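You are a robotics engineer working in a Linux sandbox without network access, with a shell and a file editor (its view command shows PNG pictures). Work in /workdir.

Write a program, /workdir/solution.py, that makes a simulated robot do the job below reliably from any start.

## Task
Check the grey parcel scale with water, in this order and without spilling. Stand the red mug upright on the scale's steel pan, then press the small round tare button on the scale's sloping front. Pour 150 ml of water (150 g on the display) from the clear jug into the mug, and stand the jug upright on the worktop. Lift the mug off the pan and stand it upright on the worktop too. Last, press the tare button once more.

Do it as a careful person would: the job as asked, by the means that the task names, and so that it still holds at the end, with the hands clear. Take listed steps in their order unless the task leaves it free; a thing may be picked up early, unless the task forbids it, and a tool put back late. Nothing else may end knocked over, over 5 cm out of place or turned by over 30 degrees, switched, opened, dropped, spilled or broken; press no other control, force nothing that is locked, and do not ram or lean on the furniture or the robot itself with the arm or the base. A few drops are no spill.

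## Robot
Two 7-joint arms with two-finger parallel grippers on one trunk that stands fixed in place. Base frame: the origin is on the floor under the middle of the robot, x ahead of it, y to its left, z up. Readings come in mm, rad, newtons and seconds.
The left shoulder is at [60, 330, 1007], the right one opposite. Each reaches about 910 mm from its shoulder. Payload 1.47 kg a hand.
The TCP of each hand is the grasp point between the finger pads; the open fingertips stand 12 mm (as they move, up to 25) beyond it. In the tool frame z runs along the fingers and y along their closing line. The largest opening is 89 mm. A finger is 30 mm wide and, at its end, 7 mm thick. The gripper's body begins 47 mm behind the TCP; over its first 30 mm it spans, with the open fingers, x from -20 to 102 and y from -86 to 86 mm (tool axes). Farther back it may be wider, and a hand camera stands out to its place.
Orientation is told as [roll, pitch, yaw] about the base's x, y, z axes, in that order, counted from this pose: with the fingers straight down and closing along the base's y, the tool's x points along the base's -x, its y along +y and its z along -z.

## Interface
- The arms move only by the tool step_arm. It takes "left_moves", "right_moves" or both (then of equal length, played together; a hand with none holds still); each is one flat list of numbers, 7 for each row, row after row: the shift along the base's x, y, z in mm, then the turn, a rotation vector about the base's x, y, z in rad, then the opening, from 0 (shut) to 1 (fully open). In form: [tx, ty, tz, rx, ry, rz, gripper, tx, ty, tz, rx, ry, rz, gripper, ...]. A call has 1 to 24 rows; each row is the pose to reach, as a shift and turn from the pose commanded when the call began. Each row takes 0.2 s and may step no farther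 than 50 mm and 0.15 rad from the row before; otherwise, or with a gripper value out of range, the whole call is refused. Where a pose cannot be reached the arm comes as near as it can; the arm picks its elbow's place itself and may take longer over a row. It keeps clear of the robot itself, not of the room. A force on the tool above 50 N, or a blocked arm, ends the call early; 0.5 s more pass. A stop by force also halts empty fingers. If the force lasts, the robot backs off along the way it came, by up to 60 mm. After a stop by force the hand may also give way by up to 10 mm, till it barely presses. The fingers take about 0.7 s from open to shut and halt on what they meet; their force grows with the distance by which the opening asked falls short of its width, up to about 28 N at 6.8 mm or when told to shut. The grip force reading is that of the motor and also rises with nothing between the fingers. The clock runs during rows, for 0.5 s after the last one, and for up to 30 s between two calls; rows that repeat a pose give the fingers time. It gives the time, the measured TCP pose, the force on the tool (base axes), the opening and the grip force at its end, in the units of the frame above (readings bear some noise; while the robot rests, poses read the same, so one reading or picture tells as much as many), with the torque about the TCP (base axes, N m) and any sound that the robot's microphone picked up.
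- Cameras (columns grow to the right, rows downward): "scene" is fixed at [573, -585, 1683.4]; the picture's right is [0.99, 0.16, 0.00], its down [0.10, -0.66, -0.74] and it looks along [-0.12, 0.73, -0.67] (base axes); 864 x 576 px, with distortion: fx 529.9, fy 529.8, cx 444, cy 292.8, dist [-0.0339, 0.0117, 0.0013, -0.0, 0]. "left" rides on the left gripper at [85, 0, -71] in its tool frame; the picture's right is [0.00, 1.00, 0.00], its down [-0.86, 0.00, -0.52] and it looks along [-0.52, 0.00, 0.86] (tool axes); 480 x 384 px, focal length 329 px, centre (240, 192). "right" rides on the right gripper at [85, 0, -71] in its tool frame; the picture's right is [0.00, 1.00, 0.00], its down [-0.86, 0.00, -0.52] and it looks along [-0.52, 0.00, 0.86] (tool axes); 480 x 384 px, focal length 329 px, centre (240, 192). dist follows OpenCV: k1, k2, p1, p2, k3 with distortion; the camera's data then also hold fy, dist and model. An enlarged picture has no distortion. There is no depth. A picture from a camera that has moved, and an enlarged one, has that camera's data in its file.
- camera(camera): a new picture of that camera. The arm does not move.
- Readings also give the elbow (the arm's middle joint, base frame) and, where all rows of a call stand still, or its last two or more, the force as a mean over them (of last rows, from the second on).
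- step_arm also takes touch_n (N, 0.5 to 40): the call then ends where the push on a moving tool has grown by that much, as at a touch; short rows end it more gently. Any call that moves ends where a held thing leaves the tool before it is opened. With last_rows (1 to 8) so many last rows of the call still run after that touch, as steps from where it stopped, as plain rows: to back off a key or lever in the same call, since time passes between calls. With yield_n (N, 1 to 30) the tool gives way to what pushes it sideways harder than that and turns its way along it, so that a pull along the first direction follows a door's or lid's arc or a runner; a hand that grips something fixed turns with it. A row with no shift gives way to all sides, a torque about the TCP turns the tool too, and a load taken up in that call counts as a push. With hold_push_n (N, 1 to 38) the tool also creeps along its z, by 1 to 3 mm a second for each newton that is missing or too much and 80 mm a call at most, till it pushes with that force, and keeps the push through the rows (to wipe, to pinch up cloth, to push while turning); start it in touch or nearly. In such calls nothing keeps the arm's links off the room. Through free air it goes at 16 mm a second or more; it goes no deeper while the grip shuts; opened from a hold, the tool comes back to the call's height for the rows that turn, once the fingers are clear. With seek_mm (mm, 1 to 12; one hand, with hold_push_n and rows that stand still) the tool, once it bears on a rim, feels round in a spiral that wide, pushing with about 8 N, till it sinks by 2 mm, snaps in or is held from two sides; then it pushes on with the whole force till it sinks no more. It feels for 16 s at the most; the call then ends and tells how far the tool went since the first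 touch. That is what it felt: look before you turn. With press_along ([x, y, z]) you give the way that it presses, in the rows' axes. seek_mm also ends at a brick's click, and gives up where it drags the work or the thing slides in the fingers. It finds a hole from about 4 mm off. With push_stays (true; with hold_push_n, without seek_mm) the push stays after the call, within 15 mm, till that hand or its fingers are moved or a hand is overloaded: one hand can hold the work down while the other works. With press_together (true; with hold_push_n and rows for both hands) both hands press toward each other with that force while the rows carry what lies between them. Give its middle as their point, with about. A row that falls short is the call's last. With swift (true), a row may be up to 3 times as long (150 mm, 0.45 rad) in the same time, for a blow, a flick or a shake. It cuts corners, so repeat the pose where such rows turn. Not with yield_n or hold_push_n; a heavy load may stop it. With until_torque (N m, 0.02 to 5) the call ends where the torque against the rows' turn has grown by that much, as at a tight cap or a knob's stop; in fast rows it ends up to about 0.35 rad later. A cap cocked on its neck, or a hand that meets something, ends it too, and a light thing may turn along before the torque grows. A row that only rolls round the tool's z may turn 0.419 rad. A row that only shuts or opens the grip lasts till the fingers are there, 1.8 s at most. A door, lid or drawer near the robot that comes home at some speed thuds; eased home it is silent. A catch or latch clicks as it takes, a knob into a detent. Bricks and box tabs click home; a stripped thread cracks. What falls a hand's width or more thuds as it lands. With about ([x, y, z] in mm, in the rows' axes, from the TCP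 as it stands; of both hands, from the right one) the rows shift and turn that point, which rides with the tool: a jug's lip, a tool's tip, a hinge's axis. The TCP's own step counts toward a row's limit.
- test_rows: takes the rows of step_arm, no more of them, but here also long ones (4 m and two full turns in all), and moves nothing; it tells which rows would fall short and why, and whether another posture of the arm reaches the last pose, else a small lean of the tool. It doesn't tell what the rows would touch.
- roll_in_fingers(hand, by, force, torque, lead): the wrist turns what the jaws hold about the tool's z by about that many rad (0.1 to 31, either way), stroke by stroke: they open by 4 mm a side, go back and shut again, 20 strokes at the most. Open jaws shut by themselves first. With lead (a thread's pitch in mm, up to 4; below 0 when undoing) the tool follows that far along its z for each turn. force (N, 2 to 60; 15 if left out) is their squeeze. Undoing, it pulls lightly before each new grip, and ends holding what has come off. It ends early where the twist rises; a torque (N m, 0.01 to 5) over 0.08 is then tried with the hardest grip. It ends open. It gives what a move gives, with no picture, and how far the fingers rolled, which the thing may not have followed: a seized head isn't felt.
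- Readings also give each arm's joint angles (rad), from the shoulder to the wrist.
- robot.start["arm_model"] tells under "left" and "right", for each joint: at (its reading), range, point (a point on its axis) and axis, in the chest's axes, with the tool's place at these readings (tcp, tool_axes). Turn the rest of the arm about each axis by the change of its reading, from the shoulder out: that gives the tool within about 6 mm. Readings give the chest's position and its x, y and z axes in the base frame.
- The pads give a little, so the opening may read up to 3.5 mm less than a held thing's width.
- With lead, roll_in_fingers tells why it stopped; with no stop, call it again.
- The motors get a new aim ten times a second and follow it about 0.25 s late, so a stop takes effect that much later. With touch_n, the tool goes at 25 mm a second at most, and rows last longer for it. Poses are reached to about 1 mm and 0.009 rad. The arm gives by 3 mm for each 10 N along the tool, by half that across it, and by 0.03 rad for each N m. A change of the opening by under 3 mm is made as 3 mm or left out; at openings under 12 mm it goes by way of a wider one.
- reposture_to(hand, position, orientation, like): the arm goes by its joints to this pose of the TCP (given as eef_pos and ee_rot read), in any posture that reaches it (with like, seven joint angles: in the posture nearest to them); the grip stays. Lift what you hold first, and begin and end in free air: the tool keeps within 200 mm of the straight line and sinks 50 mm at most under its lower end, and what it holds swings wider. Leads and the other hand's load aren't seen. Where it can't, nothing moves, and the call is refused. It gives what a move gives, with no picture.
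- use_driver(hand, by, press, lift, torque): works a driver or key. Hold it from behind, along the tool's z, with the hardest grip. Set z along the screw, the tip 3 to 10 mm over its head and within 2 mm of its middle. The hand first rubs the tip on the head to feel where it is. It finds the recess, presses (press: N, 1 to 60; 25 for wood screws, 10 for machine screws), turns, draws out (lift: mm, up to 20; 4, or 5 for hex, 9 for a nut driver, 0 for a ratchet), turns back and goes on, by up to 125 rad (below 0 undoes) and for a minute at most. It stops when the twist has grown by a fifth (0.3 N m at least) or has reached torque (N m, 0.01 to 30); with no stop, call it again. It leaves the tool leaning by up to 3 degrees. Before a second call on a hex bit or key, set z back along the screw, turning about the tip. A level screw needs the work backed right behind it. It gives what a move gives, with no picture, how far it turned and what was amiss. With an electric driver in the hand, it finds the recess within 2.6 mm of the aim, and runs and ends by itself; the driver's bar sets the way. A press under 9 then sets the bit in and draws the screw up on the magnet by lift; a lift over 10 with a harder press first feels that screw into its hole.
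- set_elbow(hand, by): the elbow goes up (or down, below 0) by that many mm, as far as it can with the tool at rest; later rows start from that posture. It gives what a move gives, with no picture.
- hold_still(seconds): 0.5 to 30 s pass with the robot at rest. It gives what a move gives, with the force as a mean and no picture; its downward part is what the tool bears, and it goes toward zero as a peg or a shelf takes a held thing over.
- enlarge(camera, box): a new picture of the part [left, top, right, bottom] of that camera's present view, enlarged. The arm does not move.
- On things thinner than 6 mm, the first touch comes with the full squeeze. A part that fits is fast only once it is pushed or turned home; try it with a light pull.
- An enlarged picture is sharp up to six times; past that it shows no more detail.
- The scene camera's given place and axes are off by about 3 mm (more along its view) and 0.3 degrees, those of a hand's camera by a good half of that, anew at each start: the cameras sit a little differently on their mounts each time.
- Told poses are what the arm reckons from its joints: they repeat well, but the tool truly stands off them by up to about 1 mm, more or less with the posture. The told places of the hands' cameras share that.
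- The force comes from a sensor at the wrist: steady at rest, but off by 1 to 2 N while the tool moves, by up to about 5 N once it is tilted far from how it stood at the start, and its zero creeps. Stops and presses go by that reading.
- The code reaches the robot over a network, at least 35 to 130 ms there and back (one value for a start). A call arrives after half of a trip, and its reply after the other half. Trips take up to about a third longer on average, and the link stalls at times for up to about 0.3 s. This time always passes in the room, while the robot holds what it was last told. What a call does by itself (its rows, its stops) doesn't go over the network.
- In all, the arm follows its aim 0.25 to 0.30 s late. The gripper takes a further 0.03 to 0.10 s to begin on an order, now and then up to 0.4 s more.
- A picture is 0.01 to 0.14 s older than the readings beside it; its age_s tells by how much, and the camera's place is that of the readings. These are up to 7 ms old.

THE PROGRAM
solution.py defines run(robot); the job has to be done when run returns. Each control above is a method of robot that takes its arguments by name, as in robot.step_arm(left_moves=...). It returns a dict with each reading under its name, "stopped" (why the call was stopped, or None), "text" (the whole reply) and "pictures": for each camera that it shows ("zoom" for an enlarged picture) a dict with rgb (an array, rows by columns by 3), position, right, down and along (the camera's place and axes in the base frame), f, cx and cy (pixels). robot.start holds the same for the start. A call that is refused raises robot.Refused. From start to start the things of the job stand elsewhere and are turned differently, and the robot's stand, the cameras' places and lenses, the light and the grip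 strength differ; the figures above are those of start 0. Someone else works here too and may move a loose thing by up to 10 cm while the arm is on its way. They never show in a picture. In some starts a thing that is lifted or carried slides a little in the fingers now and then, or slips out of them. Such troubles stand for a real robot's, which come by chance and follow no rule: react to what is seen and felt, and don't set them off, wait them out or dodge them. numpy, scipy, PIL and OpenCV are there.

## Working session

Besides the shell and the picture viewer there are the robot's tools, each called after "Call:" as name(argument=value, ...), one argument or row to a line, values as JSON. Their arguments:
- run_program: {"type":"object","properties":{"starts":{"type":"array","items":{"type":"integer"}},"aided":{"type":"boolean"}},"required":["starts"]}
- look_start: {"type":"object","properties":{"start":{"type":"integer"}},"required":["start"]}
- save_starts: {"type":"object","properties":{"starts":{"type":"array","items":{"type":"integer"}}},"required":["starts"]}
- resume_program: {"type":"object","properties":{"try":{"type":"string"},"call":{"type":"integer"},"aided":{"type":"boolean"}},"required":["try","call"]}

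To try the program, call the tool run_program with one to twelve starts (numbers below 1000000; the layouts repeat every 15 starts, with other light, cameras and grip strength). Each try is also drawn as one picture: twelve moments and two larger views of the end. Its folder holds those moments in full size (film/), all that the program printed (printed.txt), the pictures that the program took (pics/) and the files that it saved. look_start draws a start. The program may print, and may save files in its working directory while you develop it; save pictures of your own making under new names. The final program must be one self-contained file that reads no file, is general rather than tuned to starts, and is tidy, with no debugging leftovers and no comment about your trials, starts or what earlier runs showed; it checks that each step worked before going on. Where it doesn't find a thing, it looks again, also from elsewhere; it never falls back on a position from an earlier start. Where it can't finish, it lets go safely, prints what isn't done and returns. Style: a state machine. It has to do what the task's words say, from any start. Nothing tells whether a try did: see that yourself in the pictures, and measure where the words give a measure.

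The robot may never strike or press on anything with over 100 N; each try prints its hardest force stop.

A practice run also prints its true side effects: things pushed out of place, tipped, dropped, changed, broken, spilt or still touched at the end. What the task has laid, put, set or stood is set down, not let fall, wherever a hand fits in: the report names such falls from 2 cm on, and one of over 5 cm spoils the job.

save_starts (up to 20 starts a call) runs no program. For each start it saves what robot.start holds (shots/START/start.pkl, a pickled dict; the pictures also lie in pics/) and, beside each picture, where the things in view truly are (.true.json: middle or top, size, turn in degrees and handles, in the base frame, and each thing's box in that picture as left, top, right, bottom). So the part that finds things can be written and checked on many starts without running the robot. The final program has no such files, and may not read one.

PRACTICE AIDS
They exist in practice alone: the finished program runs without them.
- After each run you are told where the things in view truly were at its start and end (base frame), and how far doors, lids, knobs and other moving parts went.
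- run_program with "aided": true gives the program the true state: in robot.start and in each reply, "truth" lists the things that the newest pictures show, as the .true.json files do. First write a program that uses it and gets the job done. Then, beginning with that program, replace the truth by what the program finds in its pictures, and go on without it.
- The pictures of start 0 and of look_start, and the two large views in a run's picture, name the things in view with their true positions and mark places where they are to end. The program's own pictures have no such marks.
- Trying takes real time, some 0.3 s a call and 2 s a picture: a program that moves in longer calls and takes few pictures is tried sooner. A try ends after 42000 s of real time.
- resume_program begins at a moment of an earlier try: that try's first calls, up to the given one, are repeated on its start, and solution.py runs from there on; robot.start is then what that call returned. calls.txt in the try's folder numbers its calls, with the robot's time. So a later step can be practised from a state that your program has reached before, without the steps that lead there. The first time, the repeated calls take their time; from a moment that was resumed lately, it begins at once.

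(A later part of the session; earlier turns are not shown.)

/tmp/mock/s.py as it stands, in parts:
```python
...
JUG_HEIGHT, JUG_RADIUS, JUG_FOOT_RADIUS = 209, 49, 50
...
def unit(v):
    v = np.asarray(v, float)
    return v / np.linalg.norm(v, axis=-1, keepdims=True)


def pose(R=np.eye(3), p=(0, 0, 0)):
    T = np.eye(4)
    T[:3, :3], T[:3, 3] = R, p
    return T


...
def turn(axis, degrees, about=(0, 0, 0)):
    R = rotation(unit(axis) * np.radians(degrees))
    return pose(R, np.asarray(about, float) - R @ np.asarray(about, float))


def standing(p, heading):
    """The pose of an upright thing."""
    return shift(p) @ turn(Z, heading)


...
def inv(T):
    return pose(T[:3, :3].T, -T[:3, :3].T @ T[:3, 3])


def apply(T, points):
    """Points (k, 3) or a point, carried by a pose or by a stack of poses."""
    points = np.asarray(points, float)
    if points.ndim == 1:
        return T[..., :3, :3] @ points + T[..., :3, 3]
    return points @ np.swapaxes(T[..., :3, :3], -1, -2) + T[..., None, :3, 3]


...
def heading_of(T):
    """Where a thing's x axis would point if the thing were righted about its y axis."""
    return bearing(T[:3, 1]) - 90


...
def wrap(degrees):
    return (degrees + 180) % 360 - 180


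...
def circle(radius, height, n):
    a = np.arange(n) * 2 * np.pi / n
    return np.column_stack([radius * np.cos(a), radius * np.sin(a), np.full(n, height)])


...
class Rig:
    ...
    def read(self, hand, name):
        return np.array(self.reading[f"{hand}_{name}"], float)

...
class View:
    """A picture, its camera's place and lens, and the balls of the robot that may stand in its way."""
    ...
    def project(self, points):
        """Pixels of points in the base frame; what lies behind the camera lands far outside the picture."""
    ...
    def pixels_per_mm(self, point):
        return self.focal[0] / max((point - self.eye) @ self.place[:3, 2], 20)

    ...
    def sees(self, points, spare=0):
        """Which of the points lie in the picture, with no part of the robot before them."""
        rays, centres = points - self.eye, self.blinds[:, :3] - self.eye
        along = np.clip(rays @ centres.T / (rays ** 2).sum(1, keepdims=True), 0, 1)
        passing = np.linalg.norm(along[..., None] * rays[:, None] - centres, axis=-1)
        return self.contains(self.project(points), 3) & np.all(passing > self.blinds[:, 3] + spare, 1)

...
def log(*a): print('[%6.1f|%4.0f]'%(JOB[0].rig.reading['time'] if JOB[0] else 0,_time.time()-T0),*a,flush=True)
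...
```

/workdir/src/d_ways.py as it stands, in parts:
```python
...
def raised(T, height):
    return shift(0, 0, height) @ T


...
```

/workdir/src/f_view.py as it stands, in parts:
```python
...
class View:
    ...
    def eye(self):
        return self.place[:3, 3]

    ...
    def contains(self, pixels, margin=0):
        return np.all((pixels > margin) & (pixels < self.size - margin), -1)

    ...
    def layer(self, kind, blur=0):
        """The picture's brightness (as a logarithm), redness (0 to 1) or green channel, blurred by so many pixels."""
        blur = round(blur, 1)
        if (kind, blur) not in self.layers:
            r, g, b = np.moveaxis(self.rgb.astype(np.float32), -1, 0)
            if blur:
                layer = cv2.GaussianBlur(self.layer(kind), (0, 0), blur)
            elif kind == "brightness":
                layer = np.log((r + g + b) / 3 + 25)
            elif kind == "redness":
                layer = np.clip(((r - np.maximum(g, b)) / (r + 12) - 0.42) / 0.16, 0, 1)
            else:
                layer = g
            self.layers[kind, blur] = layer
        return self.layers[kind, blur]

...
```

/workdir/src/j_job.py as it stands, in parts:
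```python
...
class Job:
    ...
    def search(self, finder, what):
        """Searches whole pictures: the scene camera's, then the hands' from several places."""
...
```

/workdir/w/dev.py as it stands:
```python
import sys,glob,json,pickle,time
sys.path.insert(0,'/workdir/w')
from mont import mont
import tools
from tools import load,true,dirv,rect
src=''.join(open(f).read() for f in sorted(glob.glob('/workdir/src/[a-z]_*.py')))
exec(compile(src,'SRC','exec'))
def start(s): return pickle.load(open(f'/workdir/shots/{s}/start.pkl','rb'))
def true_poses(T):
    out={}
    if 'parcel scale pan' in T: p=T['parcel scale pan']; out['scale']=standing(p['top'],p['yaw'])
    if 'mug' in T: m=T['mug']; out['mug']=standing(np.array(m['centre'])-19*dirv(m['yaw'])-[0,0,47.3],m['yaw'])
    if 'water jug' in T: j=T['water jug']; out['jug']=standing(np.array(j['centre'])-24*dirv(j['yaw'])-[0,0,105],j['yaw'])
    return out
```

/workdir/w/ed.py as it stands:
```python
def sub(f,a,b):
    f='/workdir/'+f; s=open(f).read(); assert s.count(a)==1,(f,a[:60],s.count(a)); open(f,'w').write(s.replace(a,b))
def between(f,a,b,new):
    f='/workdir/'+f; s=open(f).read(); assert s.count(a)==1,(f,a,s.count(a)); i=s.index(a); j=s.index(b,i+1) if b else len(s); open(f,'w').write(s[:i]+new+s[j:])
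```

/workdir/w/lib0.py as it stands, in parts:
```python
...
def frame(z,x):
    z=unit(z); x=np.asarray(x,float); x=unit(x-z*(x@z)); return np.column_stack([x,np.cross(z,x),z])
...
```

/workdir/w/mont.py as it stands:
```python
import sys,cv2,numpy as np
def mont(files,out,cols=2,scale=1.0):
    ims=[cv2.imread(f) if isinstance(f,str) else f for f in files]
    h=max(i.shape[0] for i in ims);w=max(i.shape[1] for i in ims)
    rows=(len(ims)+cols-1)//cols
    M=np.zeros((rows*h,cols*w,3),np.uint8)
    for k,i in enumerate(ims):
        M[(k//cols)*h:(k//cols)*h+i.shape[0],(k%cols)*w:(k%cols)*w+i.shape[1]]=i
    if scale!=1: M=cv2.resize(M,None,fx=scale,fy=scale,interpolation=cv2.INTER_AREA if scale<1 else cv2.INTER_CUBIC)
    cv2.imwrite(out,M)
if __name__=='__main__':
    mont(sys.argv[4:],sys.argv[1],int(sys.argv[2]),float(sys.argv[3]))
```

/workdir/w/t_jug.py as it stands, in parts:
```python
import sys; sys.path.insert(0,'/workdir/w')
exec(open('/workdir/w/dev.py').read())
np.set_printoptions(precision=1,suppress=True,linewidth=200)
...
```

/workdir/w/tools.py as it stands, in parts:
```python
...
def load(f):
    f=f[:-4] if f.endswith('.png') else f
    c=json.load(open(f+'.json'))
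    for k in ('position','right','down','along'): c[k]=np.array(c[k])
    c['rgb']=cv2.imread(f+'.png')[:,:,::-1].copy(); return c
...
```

```bash
cd /workdir; cat > w/data.py <<'EOF'
exec(open('/workdir/w/dev.py').read())
np.set_printoptions(precision=1,suppress=True,linewidth=220)
def unpack(d):
    v=View.__new__(View); v.__dict__.update(d); v.rgb=cv2.imdecode(d['rgb'],1); v.layers={}; return v
def sample(f):
    d=pickle.load(open(f,'rb')); d['views']=[unpack(v) for v in d['views']]; d['tag']=f.split('/')[-2].replace('_start','s')+'/'+f.split('/')[-1][1:4]; return d
def files(name,runs='0[1-9]*'): return sorted(glob.glob(f'/workdir/runs/{runs}/v???_{name}.pkl'))
def draw(v,P,col=(0,255,0),im=None,k=1):
    im=cv2.resize(v.rgb[:,:,::-1],None,fx=k,fy=k,interpolation=cv2.INTER_CUBIC) if im is None else im
    for u in v.project(np.reshape(P,(-1,3))):
        if np.all(np.abs(u)<5000): cv2.circle(im,tuple(int(round(a)) for a in (u*k-.5)*16),14,col,-1,cv2.LINE_AA,4)
    return im
def fit(im,h=256):
    return cv2.resize(im,(int(im.shape[1]*h/im.shape[0]),h),interpolation=cv2.INTER_AREA)
def label(im,t): cv2.putText(im,t,(3,12),0,.42,(0,0,0),3); cv2.putText(im,t,(3,12),0,.42,(0,255,255)); return im
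EOF
python3 - <<'EOF'
exec(open('/workdir/w/data.py').read())
import collections
for n in ('find_mug','find_jug','find_scale','find_button','fit_held_jug'):
    c=collections.Counter(tuple(v['camera'] for v in pickle.load(open(f,'rb'))['views']) for f in files(n)); print(n,dict(c))
ims=[]
for f in files('find_mug','016_start14')+files('find_mug','019_start5')+files('find_mug','019_start11')[6:8]:
    d=sample(f); v=d['views'][0]; ims.append(label(fit(v.rgb[:,:,::-1].copy(),200)[:,:300],d['tag']+' '+v.camera))
print(len(ims)); mont(ims,'/tmp/a.png',6,1)
EOF
```

```text
find_mug {('scene',): 80, ('left',): 129, ('right',): 13}
find_jug {('scene',): 66, ('left',): 18, ('right',): 7}
find_scale {('scene',): 46}
find_button {('left',): 21, ('right',): 1}
fit_held_jug {('scene',): 19, ('scene', 'right'): 2, ('right', 'scene'): 1}
34
```

View /tmp/a.png

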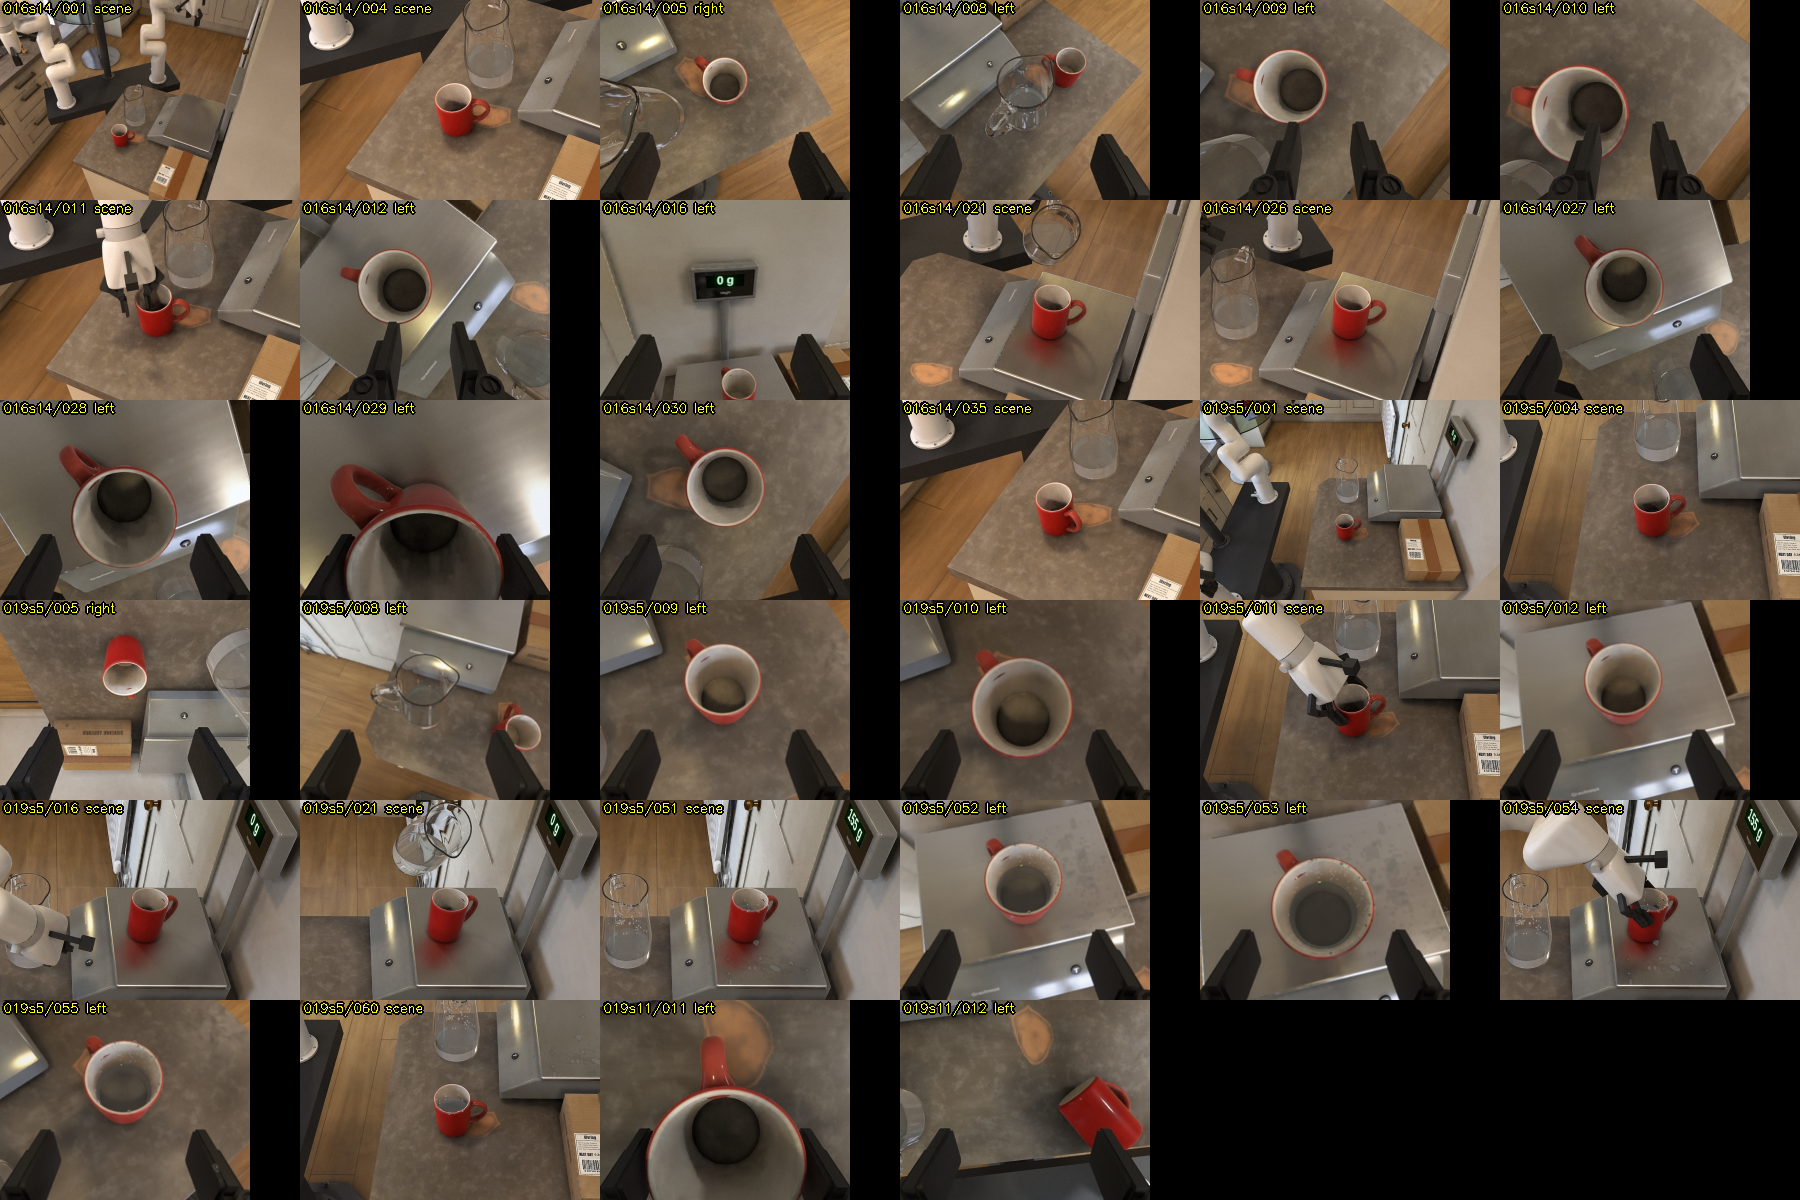

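```bash
cd /workdir; python3 - <<'EOF'
exec(open('/workdir/w/data.py').read())
ims=[]
def crop(v,c,r,h=300):
    u=v.project(c); p=r*v.pixels_per_mm(c); M=np.array([[h/2/p,0,h/2-u[0]*h/2/p],[0,h/2/p,h/2-u[1]*h/2/p]])
    return cv2.warpAffine(v.rgb[:,:,::-1],M,(h,h),flags=cv2.INTER_CUBIC)
fs=files('find_jug')
hand=[f for f in fs if pickle.load(open(f,'rb'))['views'][0]['camera']!='scene']
for f in hand[::2][:12]+[f for f in fs if f.endswith('v003_find_jug.pkl')][:12]:
    d=sample(f); v=d['views'][0]; ims.append(label(crop(v,apply(d['truth'],[20,0,130]),140),d['tag']+' '+v.camera))
mont(ims,'/tmp/a.png',6,1)
EOF
```

```text
(no output)
```

View /tmp/a.png

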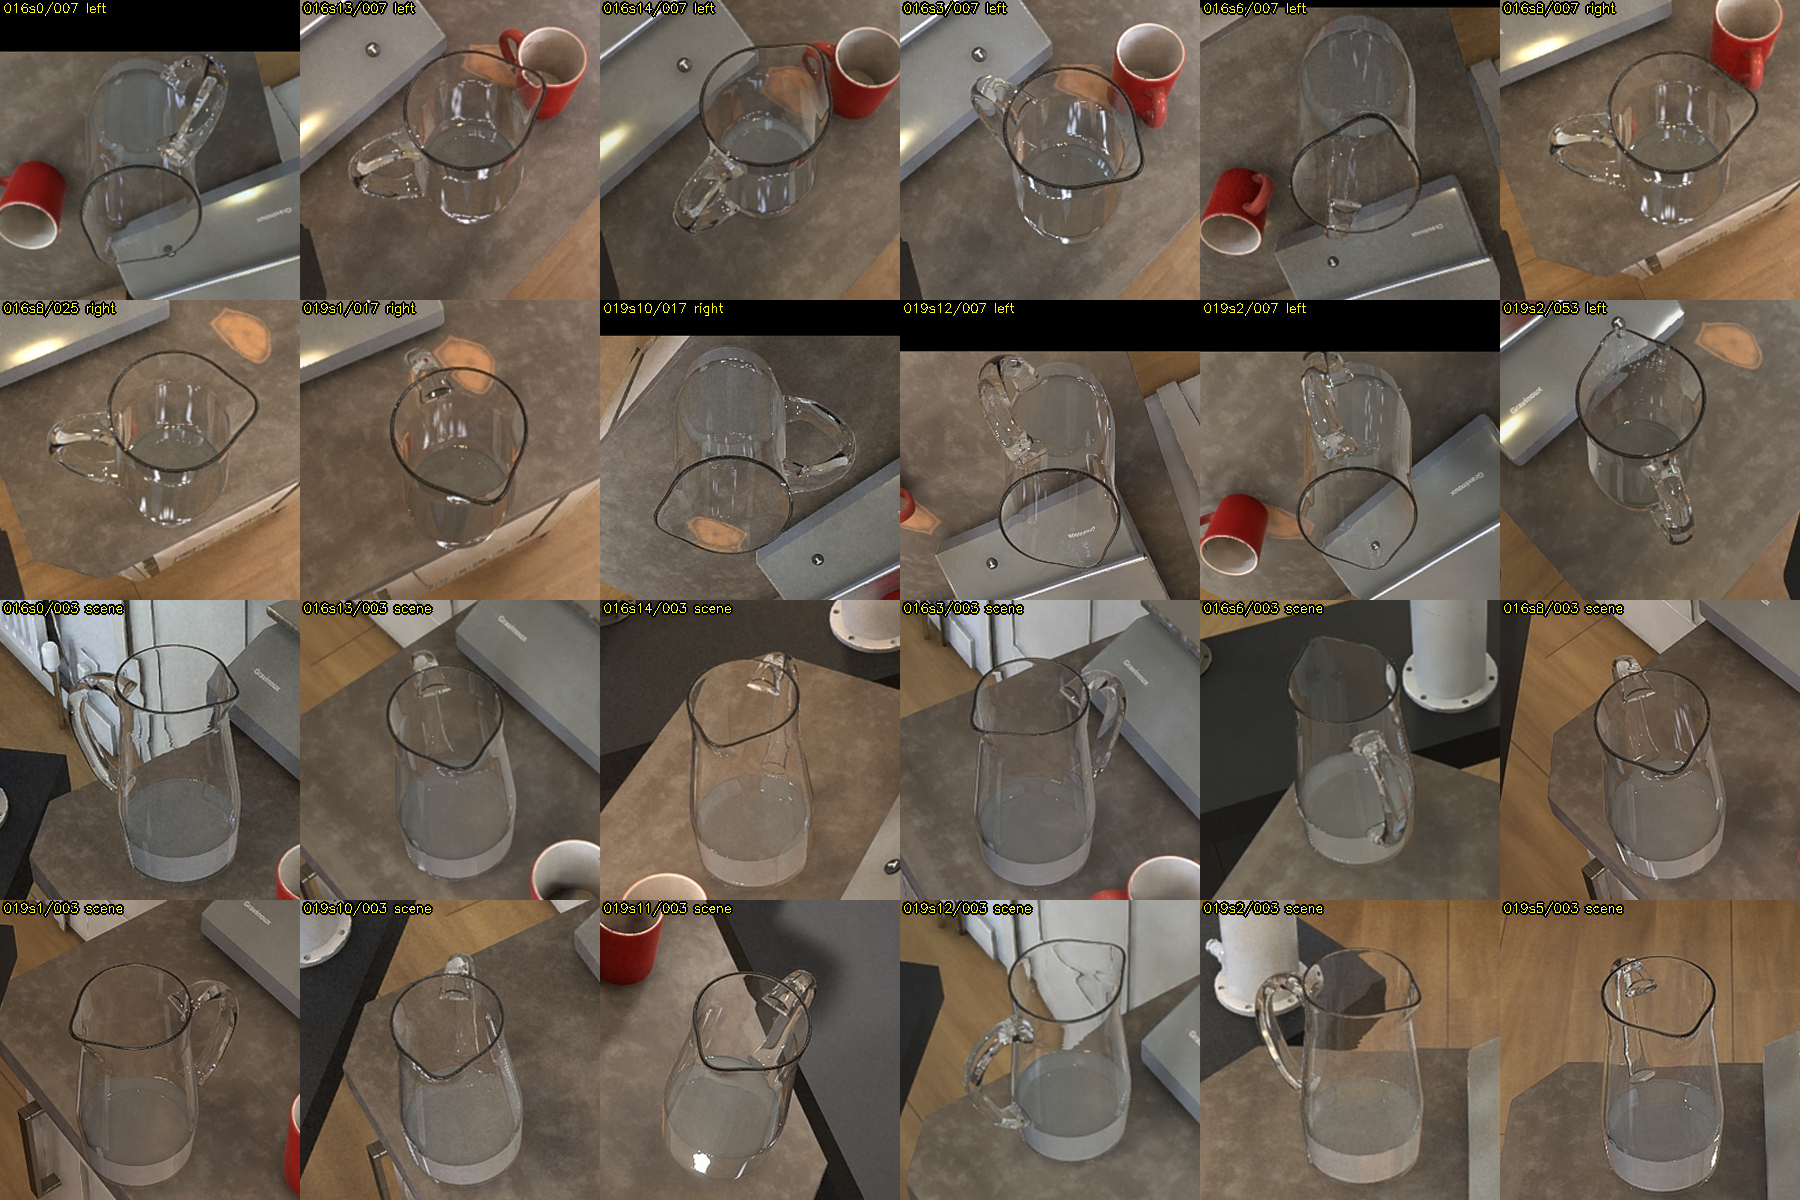

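```bash
cd /workdir; python3 - <<'EOF'
exec(open('/workdir/w/data.py').read())
# polar unwrap of the jug's rim at height 209, from hand views
fs=[f for f in files('find_jug') if pickle.load(open(f,'rb'))['views'][0]['camera']!='scene']
A=np.radians(np.arange(0,360,3.)); R=np.arange(38,72,.25)
rows=[];eqs=[]
for f in fs:
    d=sample(f); v=d['views'][0]; T=d['truth']
    P=np.stack([R[None]*np.cos(A)[:,None],R[None]*np.sin(A)[:,None],np.full((len(A),len(R)),209.)],-1)
    I=v.sample('brightness',v.project(apply(T,P.reshape(-1,3)).reshape(P.shape)),0.7)
    ridge=np.minimum(np.roll(I,12,1),np.roll(I,-12,1))-I
    prior=49+14*np.exp(-((np.degrees(A)-180)/22)**2)
    ridge[np.abs(R[None]-prior[:,None])>5]=-1
    r=R[ridge.argmax(1)]; ok=ridge.max(1)>.12
    # remove the pose error, fitted away from the spout
    m=ok&(np.abs(np.degrees(A)-180)>60); M=np.column_stack([np.ones(len(A)),np.cos(A),np.sin(A)])
    for _ in range(3):
        c=np.linalg.lstsq(M[m],r[m],rcond=None)[0]; m&=np.abs(M@c-r)<1.2
    r=r-M[:,1:]@c[1:]; rows.append(np.where(ok,r,np.nan))
    e=apply(inv(T),v.eye)-[0,0,209]; eqs.append((e[0]/e[2],np.nanmedian(rows[-1][59:62]),c[0]))
rows=np.array(rows); med=np.nanmedian(rows,0)
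print('radius',np.round([e[2] for e in eqs],1))
for k in range(0,24): print(k*3,'%.1f %.1f'%(med[60+k],med[60-k]),end=' | ')
e=np.array(eqs); e=e[~np.isnan(e[:,1])]; print('\ntip r vs slope',np.polyfit(e[:,0],e[:,1],1))
# the mug: edge radius of the white ring, wall radius against height
fs=[f for f in files('find_mug') if pickle.load(open(f,'rb'))['views'][0]['camera']!='scene']
R=np.arange(33,44,.1); out=[]
for f in fs[::3]:
    d=sample(f); v=d['views'][0]; T=d['truth']
    if 'mug' not in d['fresh'] or d['fresh']['mug'].get('tilt',0)>3: continue
    P=np.stack([R[None]*np.cos(A)[:,None],R[None]*np.sin(A)[:,None],np.full((len(A),len(R)),95.)],-1)
    W=apply(T,P.reshape(-1,3)).reshape(P.shape); I=np.log(v.sample('green',v.project(W),0.7)+20); g=I[:,:-8]-I[:,8:]
    r=R[4:-4][g.argmax(1)]; m=(g.max(1)>.15)&v.sees(W[:,55]); M=np.column_stack([np.ones(len(A)),np.cos(A),np.sin(A)])
    if m.sum()<80: continue
    for _ in range(3):
        c=np.linalg.lstsq(M[m],r[m],rcond=None)[0]; m&=np.abs(M@c-r)<1.
    out.append((np.linalg.norm(v.eye-T[:3,3]-95*Z),*c))
out=np.array(sorted(out)); print(out[::2].T)
EOF
```

```text
radius [49.  48.7 48.3 48.2 48.7 48.6 48.4 48.2 48.9 48.8 49.5 49.5 49.6 49.7 49.7 50.  49.8 49.  49.3 48.9 48.3 48.3 48.1 48.7 48.8]
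0 61.7 61.7 | 3 61.6 61.0 | 6 60.9 60.1 | 9 59.7 58.7 | 12 58.0 57.0 | 15 56.4 55.5 | 18 54.7 54.2 | 21 53.2 52.6 | 24 52.0 51.5 | 27 51.1 50.4 | 30 50.2 50.0 | 33 49.6 49.7 | 36 49.2 49.3 | 39 48.9 49.0 | 42 48.8 49.0 | 45 49.1 48.8 | 48 49.0 49.0 | 51 48.7 48.9 | 54 48.8 48.9 | 57 48.6 48.9 | 60 49.0 48.9 | 63 48.8 48.9 | 66 48.9 48.9 | 69 49.0 49.3 | 
tip r vs slope [ 1.2 61.6]
[[128.6 129.3 129.3 129.7 129.8 129.9 160.5 169.4 171.7 172.3 173.1 173.8 184.2 186.  207.6 299.1 300.1 502.5]
 [ 38.4  37.7  39.2  38.4  39.   37.4  39.   38.9  38.3  38.9  38.3  37.7  37.6  37.8  37.7  39.1  38.5  39.3]
 [  1.8   0.6   1.1   2.   -1.7   0.5   0.7   0.9   1.6   1.2   5.3   1.3  -0.2   0.7  -1.3  -0.4   4.2  -0.7]
 [  0.4  -0.2   0.9   0.6   1.4   2.3   0.9   1.3   2.7   1.3  -0.6   1.3   0.7   0.3  -1.7   3.9   1.7   4.1]]<stdin>:19: RuntimeWarning: All-NaN slice encountered
```

```bash
cd /workdir; python3 - <<'EOF'
exec(open('/workdir/w/ed.py').read())
sub('src/f_view.py','''        """The picture's brightness (as a logarithm), redness (0 to 1) or green channel, blurred by so many pixels."""
        blur = round(blur, 1)
''','''        """The picture's redness (0 to 1), green channel, or the logarithm of that or of its brightness, blurred."""
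        blur = blur and 1.4 ** round(np.log(blur) / np.log(1.4))
''')
sub('src/f_view.py','''            else:
                layer = g
''','''            else:
                layer = g if kind == "green" else np.log(g + 20)
''')
EOF
cat > src/h_fit.py <<'EOF'
# ---------------------------------------------------------------- fitting models to pictures

# What a picture shows across a curve: the layer, and how well its values left of, on and right of the curve agree.
SIGNS = {
    "edge": ("brightness", lambda left, on, right: np.tanh(np.abs(left - right) / 0.16)),
    "dark line": ("brightness", lambda left, on, right: np.tanh(np.maximum(np.minimum(left, right) - on, -0.02) / 0.1)),
    "dark at left": ("brightness", lambda left, on, right: np.tanh((right - left) / 0.25)),
    "white at left": ("log green", lambda left, on, right: np.tanh((left - right) / 0.3)),
    "red at left": ("redness", lambda left, on, right: left - right),
    "red": ("redness", lambda left, on, right: 2 * on - 1),
}
FREE = np.inf
Curve = collections.namedtuple("Curve", "points sign weight", defaults=(1.0,))
Fit = collections.namedtuple("Fit", "pose score share")


def stroke(a, b, n):
    return np.linspace(a, b, n + 2)[1:-1]


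def agreement(views, model, mean, candidates, reach, hide=True):
    """How well (up to 1) the pictures show the model at each of the candidate poses, and what share of it they see.

    model(eye) gives the curves for an eye in the thing's frame. They are chosen for the pose mean, and felt for
    reach mm to either side. With hide, what the robot covers there doesn't count.
    """
    total, seen, whole = 0.0, 0.0, 0.0
    for view in views:
        for points, sign, weight in model(apply(inv(mean), view.eye)):
            layer, measure = SIGNS[sign]
            placed = apply(mean, points)
            weights = weight * (view.sees(placed, spare=-5) if hide else np.ones(len(points)))
            along = np.gradient(view.project(placed), axis=0)
            width = max(reach * view.pixels_per_mm(placed.mean(0)), 1.3)
            left = width * unit(along[:, ::-1] * [1, -1] + 1e-9)
            pixels = view.project(apply(candidates, points))
            values = measure(*(view.sample(layer, pixels + k * left, width / 2.5) for k in (1, 0, -1)))
            total = total + (values * view.contains(pixels, 2)) @ weights
            seen, whole = seen + weights.sum(), whole + np.sum(weight * np.ones(len(points)))
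    return total / max(seen, 0.2 * whole), seen / whole


def variants(start, frame, offsets):
    """The pose start, shifted (mm) along and turned (degrees) about the axes of frame by each row of offsets."""
    moves = np.tile(np.eye(4), (len(offsets), 1, 1))
    moves[:, :3, :3], moves[:, :3, 3] = Rotation.from_rotvec(offsets[:, 3:], degrees=True).as_matrix(), offsets[:, :3]
    return frame @ moves @ inv(frame) @ start


def scatter(views, model, start, frame, extent, count, reach, keep, mark):
    """The best of many offsets within the extent, such that the thing's point mark lies in different places."""
    offsets = np.random.default_rng(0).uniform(-1, 1, (count, 6)) * extent
    candidates = variants(start, frame, offsets)
    scores, marks = agreement(views, model, start, candidates, reach, hide=False)[0], apply(candidates, mark)
    kept = []
    for _ in range(keep):
        kept.append(scores.argmax())
        scores[np.linalg.norm(marks - marks[kept[-1]], axis=1) < 3 * reach] = -FREE
    return offsets[kept]


def settle(views, model, start, frame, spread, reaches, slack=FREE, offset=np.zeros(6)):
    """The pose near start that agrees best, by a cross-entropy search. slack tells how far it may be expected to lie."""
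    rng, shape = np.random.default_rng(0), np.diag(np.square(spread, dtype=float))
    for reach in reaches:
        offsets = np.vstack([offset, rng.multivariate_normal(offset, shape, 120)])
        candidates = variants(start, frame, offsets)
        scores = agreement(views, model, candidates[0], candidates, reach)[0] - 0.01 * ((offsets / slack) ** 2).sum(1)
        best = offsets[np.argsort(-scores)[:14]]
        offset, shape = best.mean(0), 0.7 * np.cov(best.T) + 0.3 * shape
    found = variants(start, frame, offset[None])
    score, share = agreement(views, model, found[0], found, reaches[-1])
    return Fit(found[0], score[0], share)


def narrowing(first, last, rounds):
    return np.geomspace(first, last, rounds)


def best_fit(fits, least_score, least_share=0.3):
    fits = [fit for fit in fits if fit.score >= least_score and fit.share >= least_share]
    return max(fits, key=lambda fit: fit.score * min(fit.share + 0.4, 1), default=None)


EOF
git mv 2>/dev/null; mv src/i_eyes.py src/k_eyes.py; mv src/j_job.py src/m_job.py
cat > src/i_jug.py <<'EOF'
# ---------------------------------------------------------------- finding the jug

SPOUT_ANGLES = np.concatenate([np.arange(-180, -36, 9.0), np.arange(-36, 36, 4.0), np.arange(36, 180, 9.0)])
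JUG_RIM = np.array([apply(turn(Z, a), [-JUG_RADIUS - 12.6 * np.exp(-(a / 20) ** 2), 0, JUG_HEIGHT]) for a in SPOUT_ANGLES])
SPOUT = JUG_RIM[np.abs(SPOUT_ANGLES) < 30]
MOUTH = np.array([0, 0, JUG_HEIGHT])


def jug_ring(eye):
    return [Curve(circle(JUG_RADIUS, JUG_HEIGHT, 28), "dark line")]


def jug_rim(eye):
    return [Curve(JUG_RIM, "dark line")]


def jug_spout(eye):
    return [Curve(SPOUT, "dark line")]


def find_jug(view, guess, reach=130):
    """The pose of the jug, standing within about reach mm of the guess, by the dark line of its rim; or None."""
    fits, views = [], [view]
    for offset in scatter(views, jug_ring, guess, guess, [reach, reach, 0, 0, 0, 0], reach ** 2 // 3, 5, 4, MOUTH):
        ring = settle(views, jug_ring, guess, guess, [2, 2, 2, 0, 0, 0], narrowing(5, 3, 3), [FREE, FREE, 5, 1, 1, 1], offset)
        turned = variants(ring.pose, ring.pose, np.outer(np.arange(0, 360, 4), [0, 0, 0, 0, 0, 1]))
        jug = max(turned, key=lambda T: agreement(views, jug_spout, T, T[None], 3.5, hide=False)[0][0])
        jug = raised(jug, guess[2, 3] - jug[2, 3])
        fits.append(settle(views, jug_rim, jug, jug, [2, 2, 3, 0, 0, 3], narrowing(4, 2.5, 7), [FREE, FREE, 5, 1, 1, FREE]))
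    return best_fit(fits, 0)
EOF
cat > w/t_fj.py <<'EOF'
exec(open('/workdir/w/data.py').read())
rng=np.random.default_rng(1); out=[]
for f in files('find_jug'):
    d=sample(f); v=d['views'][0]; T=d['truth']; fr=d['fresh'].get('water jug')
    if fr is None or fr.get('tilt',0)>3: continue
    g=standing(T[:3,3]+[*rng.uniform(-70,70,2),rng.uniform(-3,3)],rng.uniform(0,360))
    t=time.time(); r=find_jug(v,g); t=time.time()-t
    if r is None: print(d['tag'],v.camera,'None'); continue
    sp=agreement([v],jug_spout,r.pose,r.pose[None],2.5)
    e=r.pose[:3,3]-T[:3,3]; out.append((v.camera=='scene',*e,wrap(heading_of(r.pose)-heading_of(T))))
    if np.linalg.norm(e)>(12 if v.camera=='scene' else 5) or abs(out[-1][-1])>3 or r.score<.6 or sp[0][0]<.6: print(d['tag'],v.camera,e,'%.1f'%out[-1][-1],'score %.2f share %.2f spout %.2f %.2f  %.2fs'%(r.score,r.share,sp[0][0],sp[1],t))
out=np.array(out)
for k in (0,1): o=out[out[:,0]==k][:,1:]; print(len(o),'median',np.median(o,0),'abs 90%',np.percentile(np.abs(o),90,0))
EOF
timeout 500 python3 w/t_fj.py
```

```text
016s0/034 scene [ 3.9 11.   3.1] 0.1 score 0.94 share 1.00 spout 0.99 1.00  0.11s
016s13/007 left [ 0.4  0.1 -3.6] -1.5 score 0.70 share 1.00 spout 0.45 1.00  0.11s
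016s3/018 scene [195.2 -70.1  -1.3] 34.8 score 0.27 share 1.00 spout 0.58 1.00  0.12s
016s6/003 scene [-91.2 -79.7  -1. ] 38.6 score 0.15 share 1.00 spout 0.29 1.00  0.12s
016s6/018 scene [-189.6  -56.3   -2.7] -110.2 score 0.19 share 1.00 spout 0.38 1.00  0.13s
016s6/019 scene [126.4 -21.1  -2.9] -155.9 score 0.14 share 1.00 spout 0.11 1.00  0.12s
016s6/020 scene [165.2 -26.7   3.3] -106.3 score 0.15 share 1.00 spout 0.31 1.00  0.12s
016s6/035 scene [ 7.1  5.8 -2.8] 1.9 score 0.39 share 1.00 spout 0.35 1.00  0.12s
016s8/027 scene [2.8 0.  3.8] -3.0 score 0.86 share 1.00 spout 0.97 1.00  0.11s
019s1/044 scene [ 3.9 -3.3  0.4] 1.5 score 0.70 share 1.00 spout 0.53 1.00  0.12s
019s1/053 scene [ 3.9 -2.2 -0.7] 0.7 score 0.83 share 1.00 spout 0.60 1.00  0.12s
019s10/051 scene [ 5.4 -0.5  0.3] 174.0 score 0.50 share 1.00 spout 0.16 1.00  0.12s
019s2/003 scene [-12.5   0.5   0.9] -0.5 score 0.55 share 1.00 spout 0.98 1.00  0.12s
019s2/020 scene [-11.7  -0.2   1.8] -1.3 score 0.57 share 1.00 spout 0.99 1.00  0.12s
019s2/021 scene [-12.2   0.4   0.8] -0.0 score 0.52 share 1.00 spout 0.99 1.00  0.11s
019s2/022 scene [-13.9   1.8  -0.6] -0.8 score 0.75 share 1.00 spout 0.99 1.00  0.12s
019s2/062 scene [-11.   -0.7   2.9] -0.9 score 0.48 share 1.00 spout 0.77 1.00  0.12s
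25 median [ 0.6  0.2  0.1 -0.1] abs 90% [2.5 2.8 3.6 1.4]
64 median [ 2.1  1.6  1.8 -0.2] abs 90% [12.4  9.   4.3  2.9]
```

```bash
cd /workdir && ls && ls src w && wc -l src/*.py && cat src/a_head.py src/b_geom.py
```

```text
__pycache__
pics
runs
shots
solution.py
src
start0
w
src:
a_head.py
b_geom.py
c_arm.py
d_ways.py
e_rig.py
f_view.py
g_display.py
h_fit.py
i_jug.py
k_eyes.py
m_job.py

w:
a.png
b.png
build.sh
cfg.py
data.py
dev.py
e2.py
e3.py
e4.py
e5.py
e6.py
e7.py
ed.py
explore.py
explore2.py
glyphs.txt
guard.py
lib0.py
lib1.py
mock.py
mockall.sh
mont.py
resume_head.py
shadow.py
t_balls.py
t_fj.py
t_hang.py
t_jug.py
t_mug.py
t_ocr.py
t_ocr2.py
t_plan.py
t_press.py
t_relay.py
tools.py
vs.py
   37 src/a_head.py
   93 src/b_geom.py
  294 src/c_arm.py
  201 src/d_ways.py
  125 src/e_rig.py
   74 src/f_view.py
   56 src/g_display.py
   84 src/h_fit.py
   30 src/i_jug.py
   49 src/k_eyes.py
  501 src/m_job.py
 1544 total
"""Check a parcel scale with 150 g of water, using two arms.

Lengths are in mm and poses are 4x4 matrices in the robot's base frame. The frames of the things:
  scale  origin in the middle of the pan's top, x to its right, y to its back, z up
  mug    origin in the middle of its foot, x toward the handle, z up
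  jug    origin in the middle of its foot, x toward the handle (the spout is at -x), z up
"""
import collections
import itertools
import re

import cv2
import numpy as np
from scipy.spatial.transform import Rotation

TARGET_GRAMS = 150

# The things' own measures.
PAN_HEIGHT = 105                                  # of the pan's top over the worktop
PAN_CORNERS = np.array([[x, y, 0.0] for x, y in ((-152, -113), (152, -113), (152, 113), (-152, 113))])
BUTTON = np.array([60, -164.5, -39.0])            # middle of the tare button's face
SLOPE = np.array([0, -0.51, 0.86])                # normal of the scale's sloping front
WINDOW = np.array([0, 125, 277.0])                # middle of the display's window
MUG_HEIGHT, MUG_RADIUS = 95, 39
JUG_HEIGHT, JUG_RADIUS, JUG_FOOT_RADIUS = 209, 49, 50
LIP = np.array([-61, 0, 209.0])                   # where the water leaves the spout
HANDLE_BAR = np.array([104, 0, 136.0])            # where the fingers take the jug's handle


class Trouble(Exception):
    """A step did not work; the state machine decides how to go on."""


class NoWay(Trouble):
    """An arm can't get where it should; nothing has been touched."""


# ---------------------------------------------------------------- geometry

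X, Y, Z = np.eye(3)
FINGERS_DOWN = np.diag([-1.0, 1.0, -1.0])
HANDS = ("left", "right")
CAMERAS = ("scene", *HANDS)


def other(hand):
    return HANDS[hand == "left"]


def unit(v):
    v = np.asarray(v, float)
    return v / np.linalg.norm(v, axis=-1, keepdims=True)


def pose(R=np.eye(3), p=(0, 0, 0)):
    T = np.eye(4)
    T[:3, :3], T[:3, 3] = R, p
    return T


def shift(*p):
    return pose(p=np.ravel(p))


def rotation(vector):
    return cv2.Rodrigues(np.asarray(vector, float))[0]


def turn(axis, degrees, about=(0, 0, 0)):
    R = rotation(unit(axis) * np.radians(degrees))
    return pose(R, np.asarray(about, float) - R @ np.asarray(about, float))


def standing(p, heading):
    """The pose of an upright thing."""
    return shift(p) @ turn(Z, heading)


def facing(z, x, p):
    """The pose at p whose z axis is z and whose x axis is as near to x as can be."""
    z = unit(z)
    x = unit(x - z * np.dot(x, z))
    return pose(np.column_stack([x, np.cross(z, x), z]), p)


def inv(T):
    return pose(T[:3, :3].T, -T[:3, :3].T @ T[:3, 3])


def apply(T, points):
    """Points (k, 3) or a point, carried by a pose or by a stack of poses."""
    points = np.asarray(points, float)
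    if points.ndim == 1:
        return T[..., :3, :3] @ points + T[..., :3, 3]
    return points @ np.swapaxes(T[..., :3, :3], -1, -2) + T[..., None, :3, 3]


def bearing(v):
    return float(np.degrees(np.arctan2(v[1], v[0])))


def heading_of(T):
    """Where a thing's x axis would point if the thing were righted about its y axis."""
    return bearing(T[:3, 1]) - 90


def lean_of(T):
    return float(np.degrees(np.arccos(np.clip(T[2, 2], -1, 1))))


def wrap(degrees):
    return (degrees + 180) % 360 - 180


def step_between(A, B):
    """Shift and rotation vector from pose A to pose B."""
    return B[:3, 3] - A[:3, 3], cv2.Rodrigues(B[:3, :3] @ A[:3, :3].T)[0].ravel()


def line(A, B, n):
    """n poses on the straight way from A (left out) to B."""
    d, w = step_between(A, B)
    return [pose(rotation(w * k / n) @ A[:3, :3], A[:3, 3] + d * k / n) for k in range(1, n + 1)]


def circle(radius, height, n):
    a = np.arange(n) * 2 * np.pi / n
    return np.column_stack([radius * np.cos(a), radius * np.sin(a), np.full(n, height)])
```

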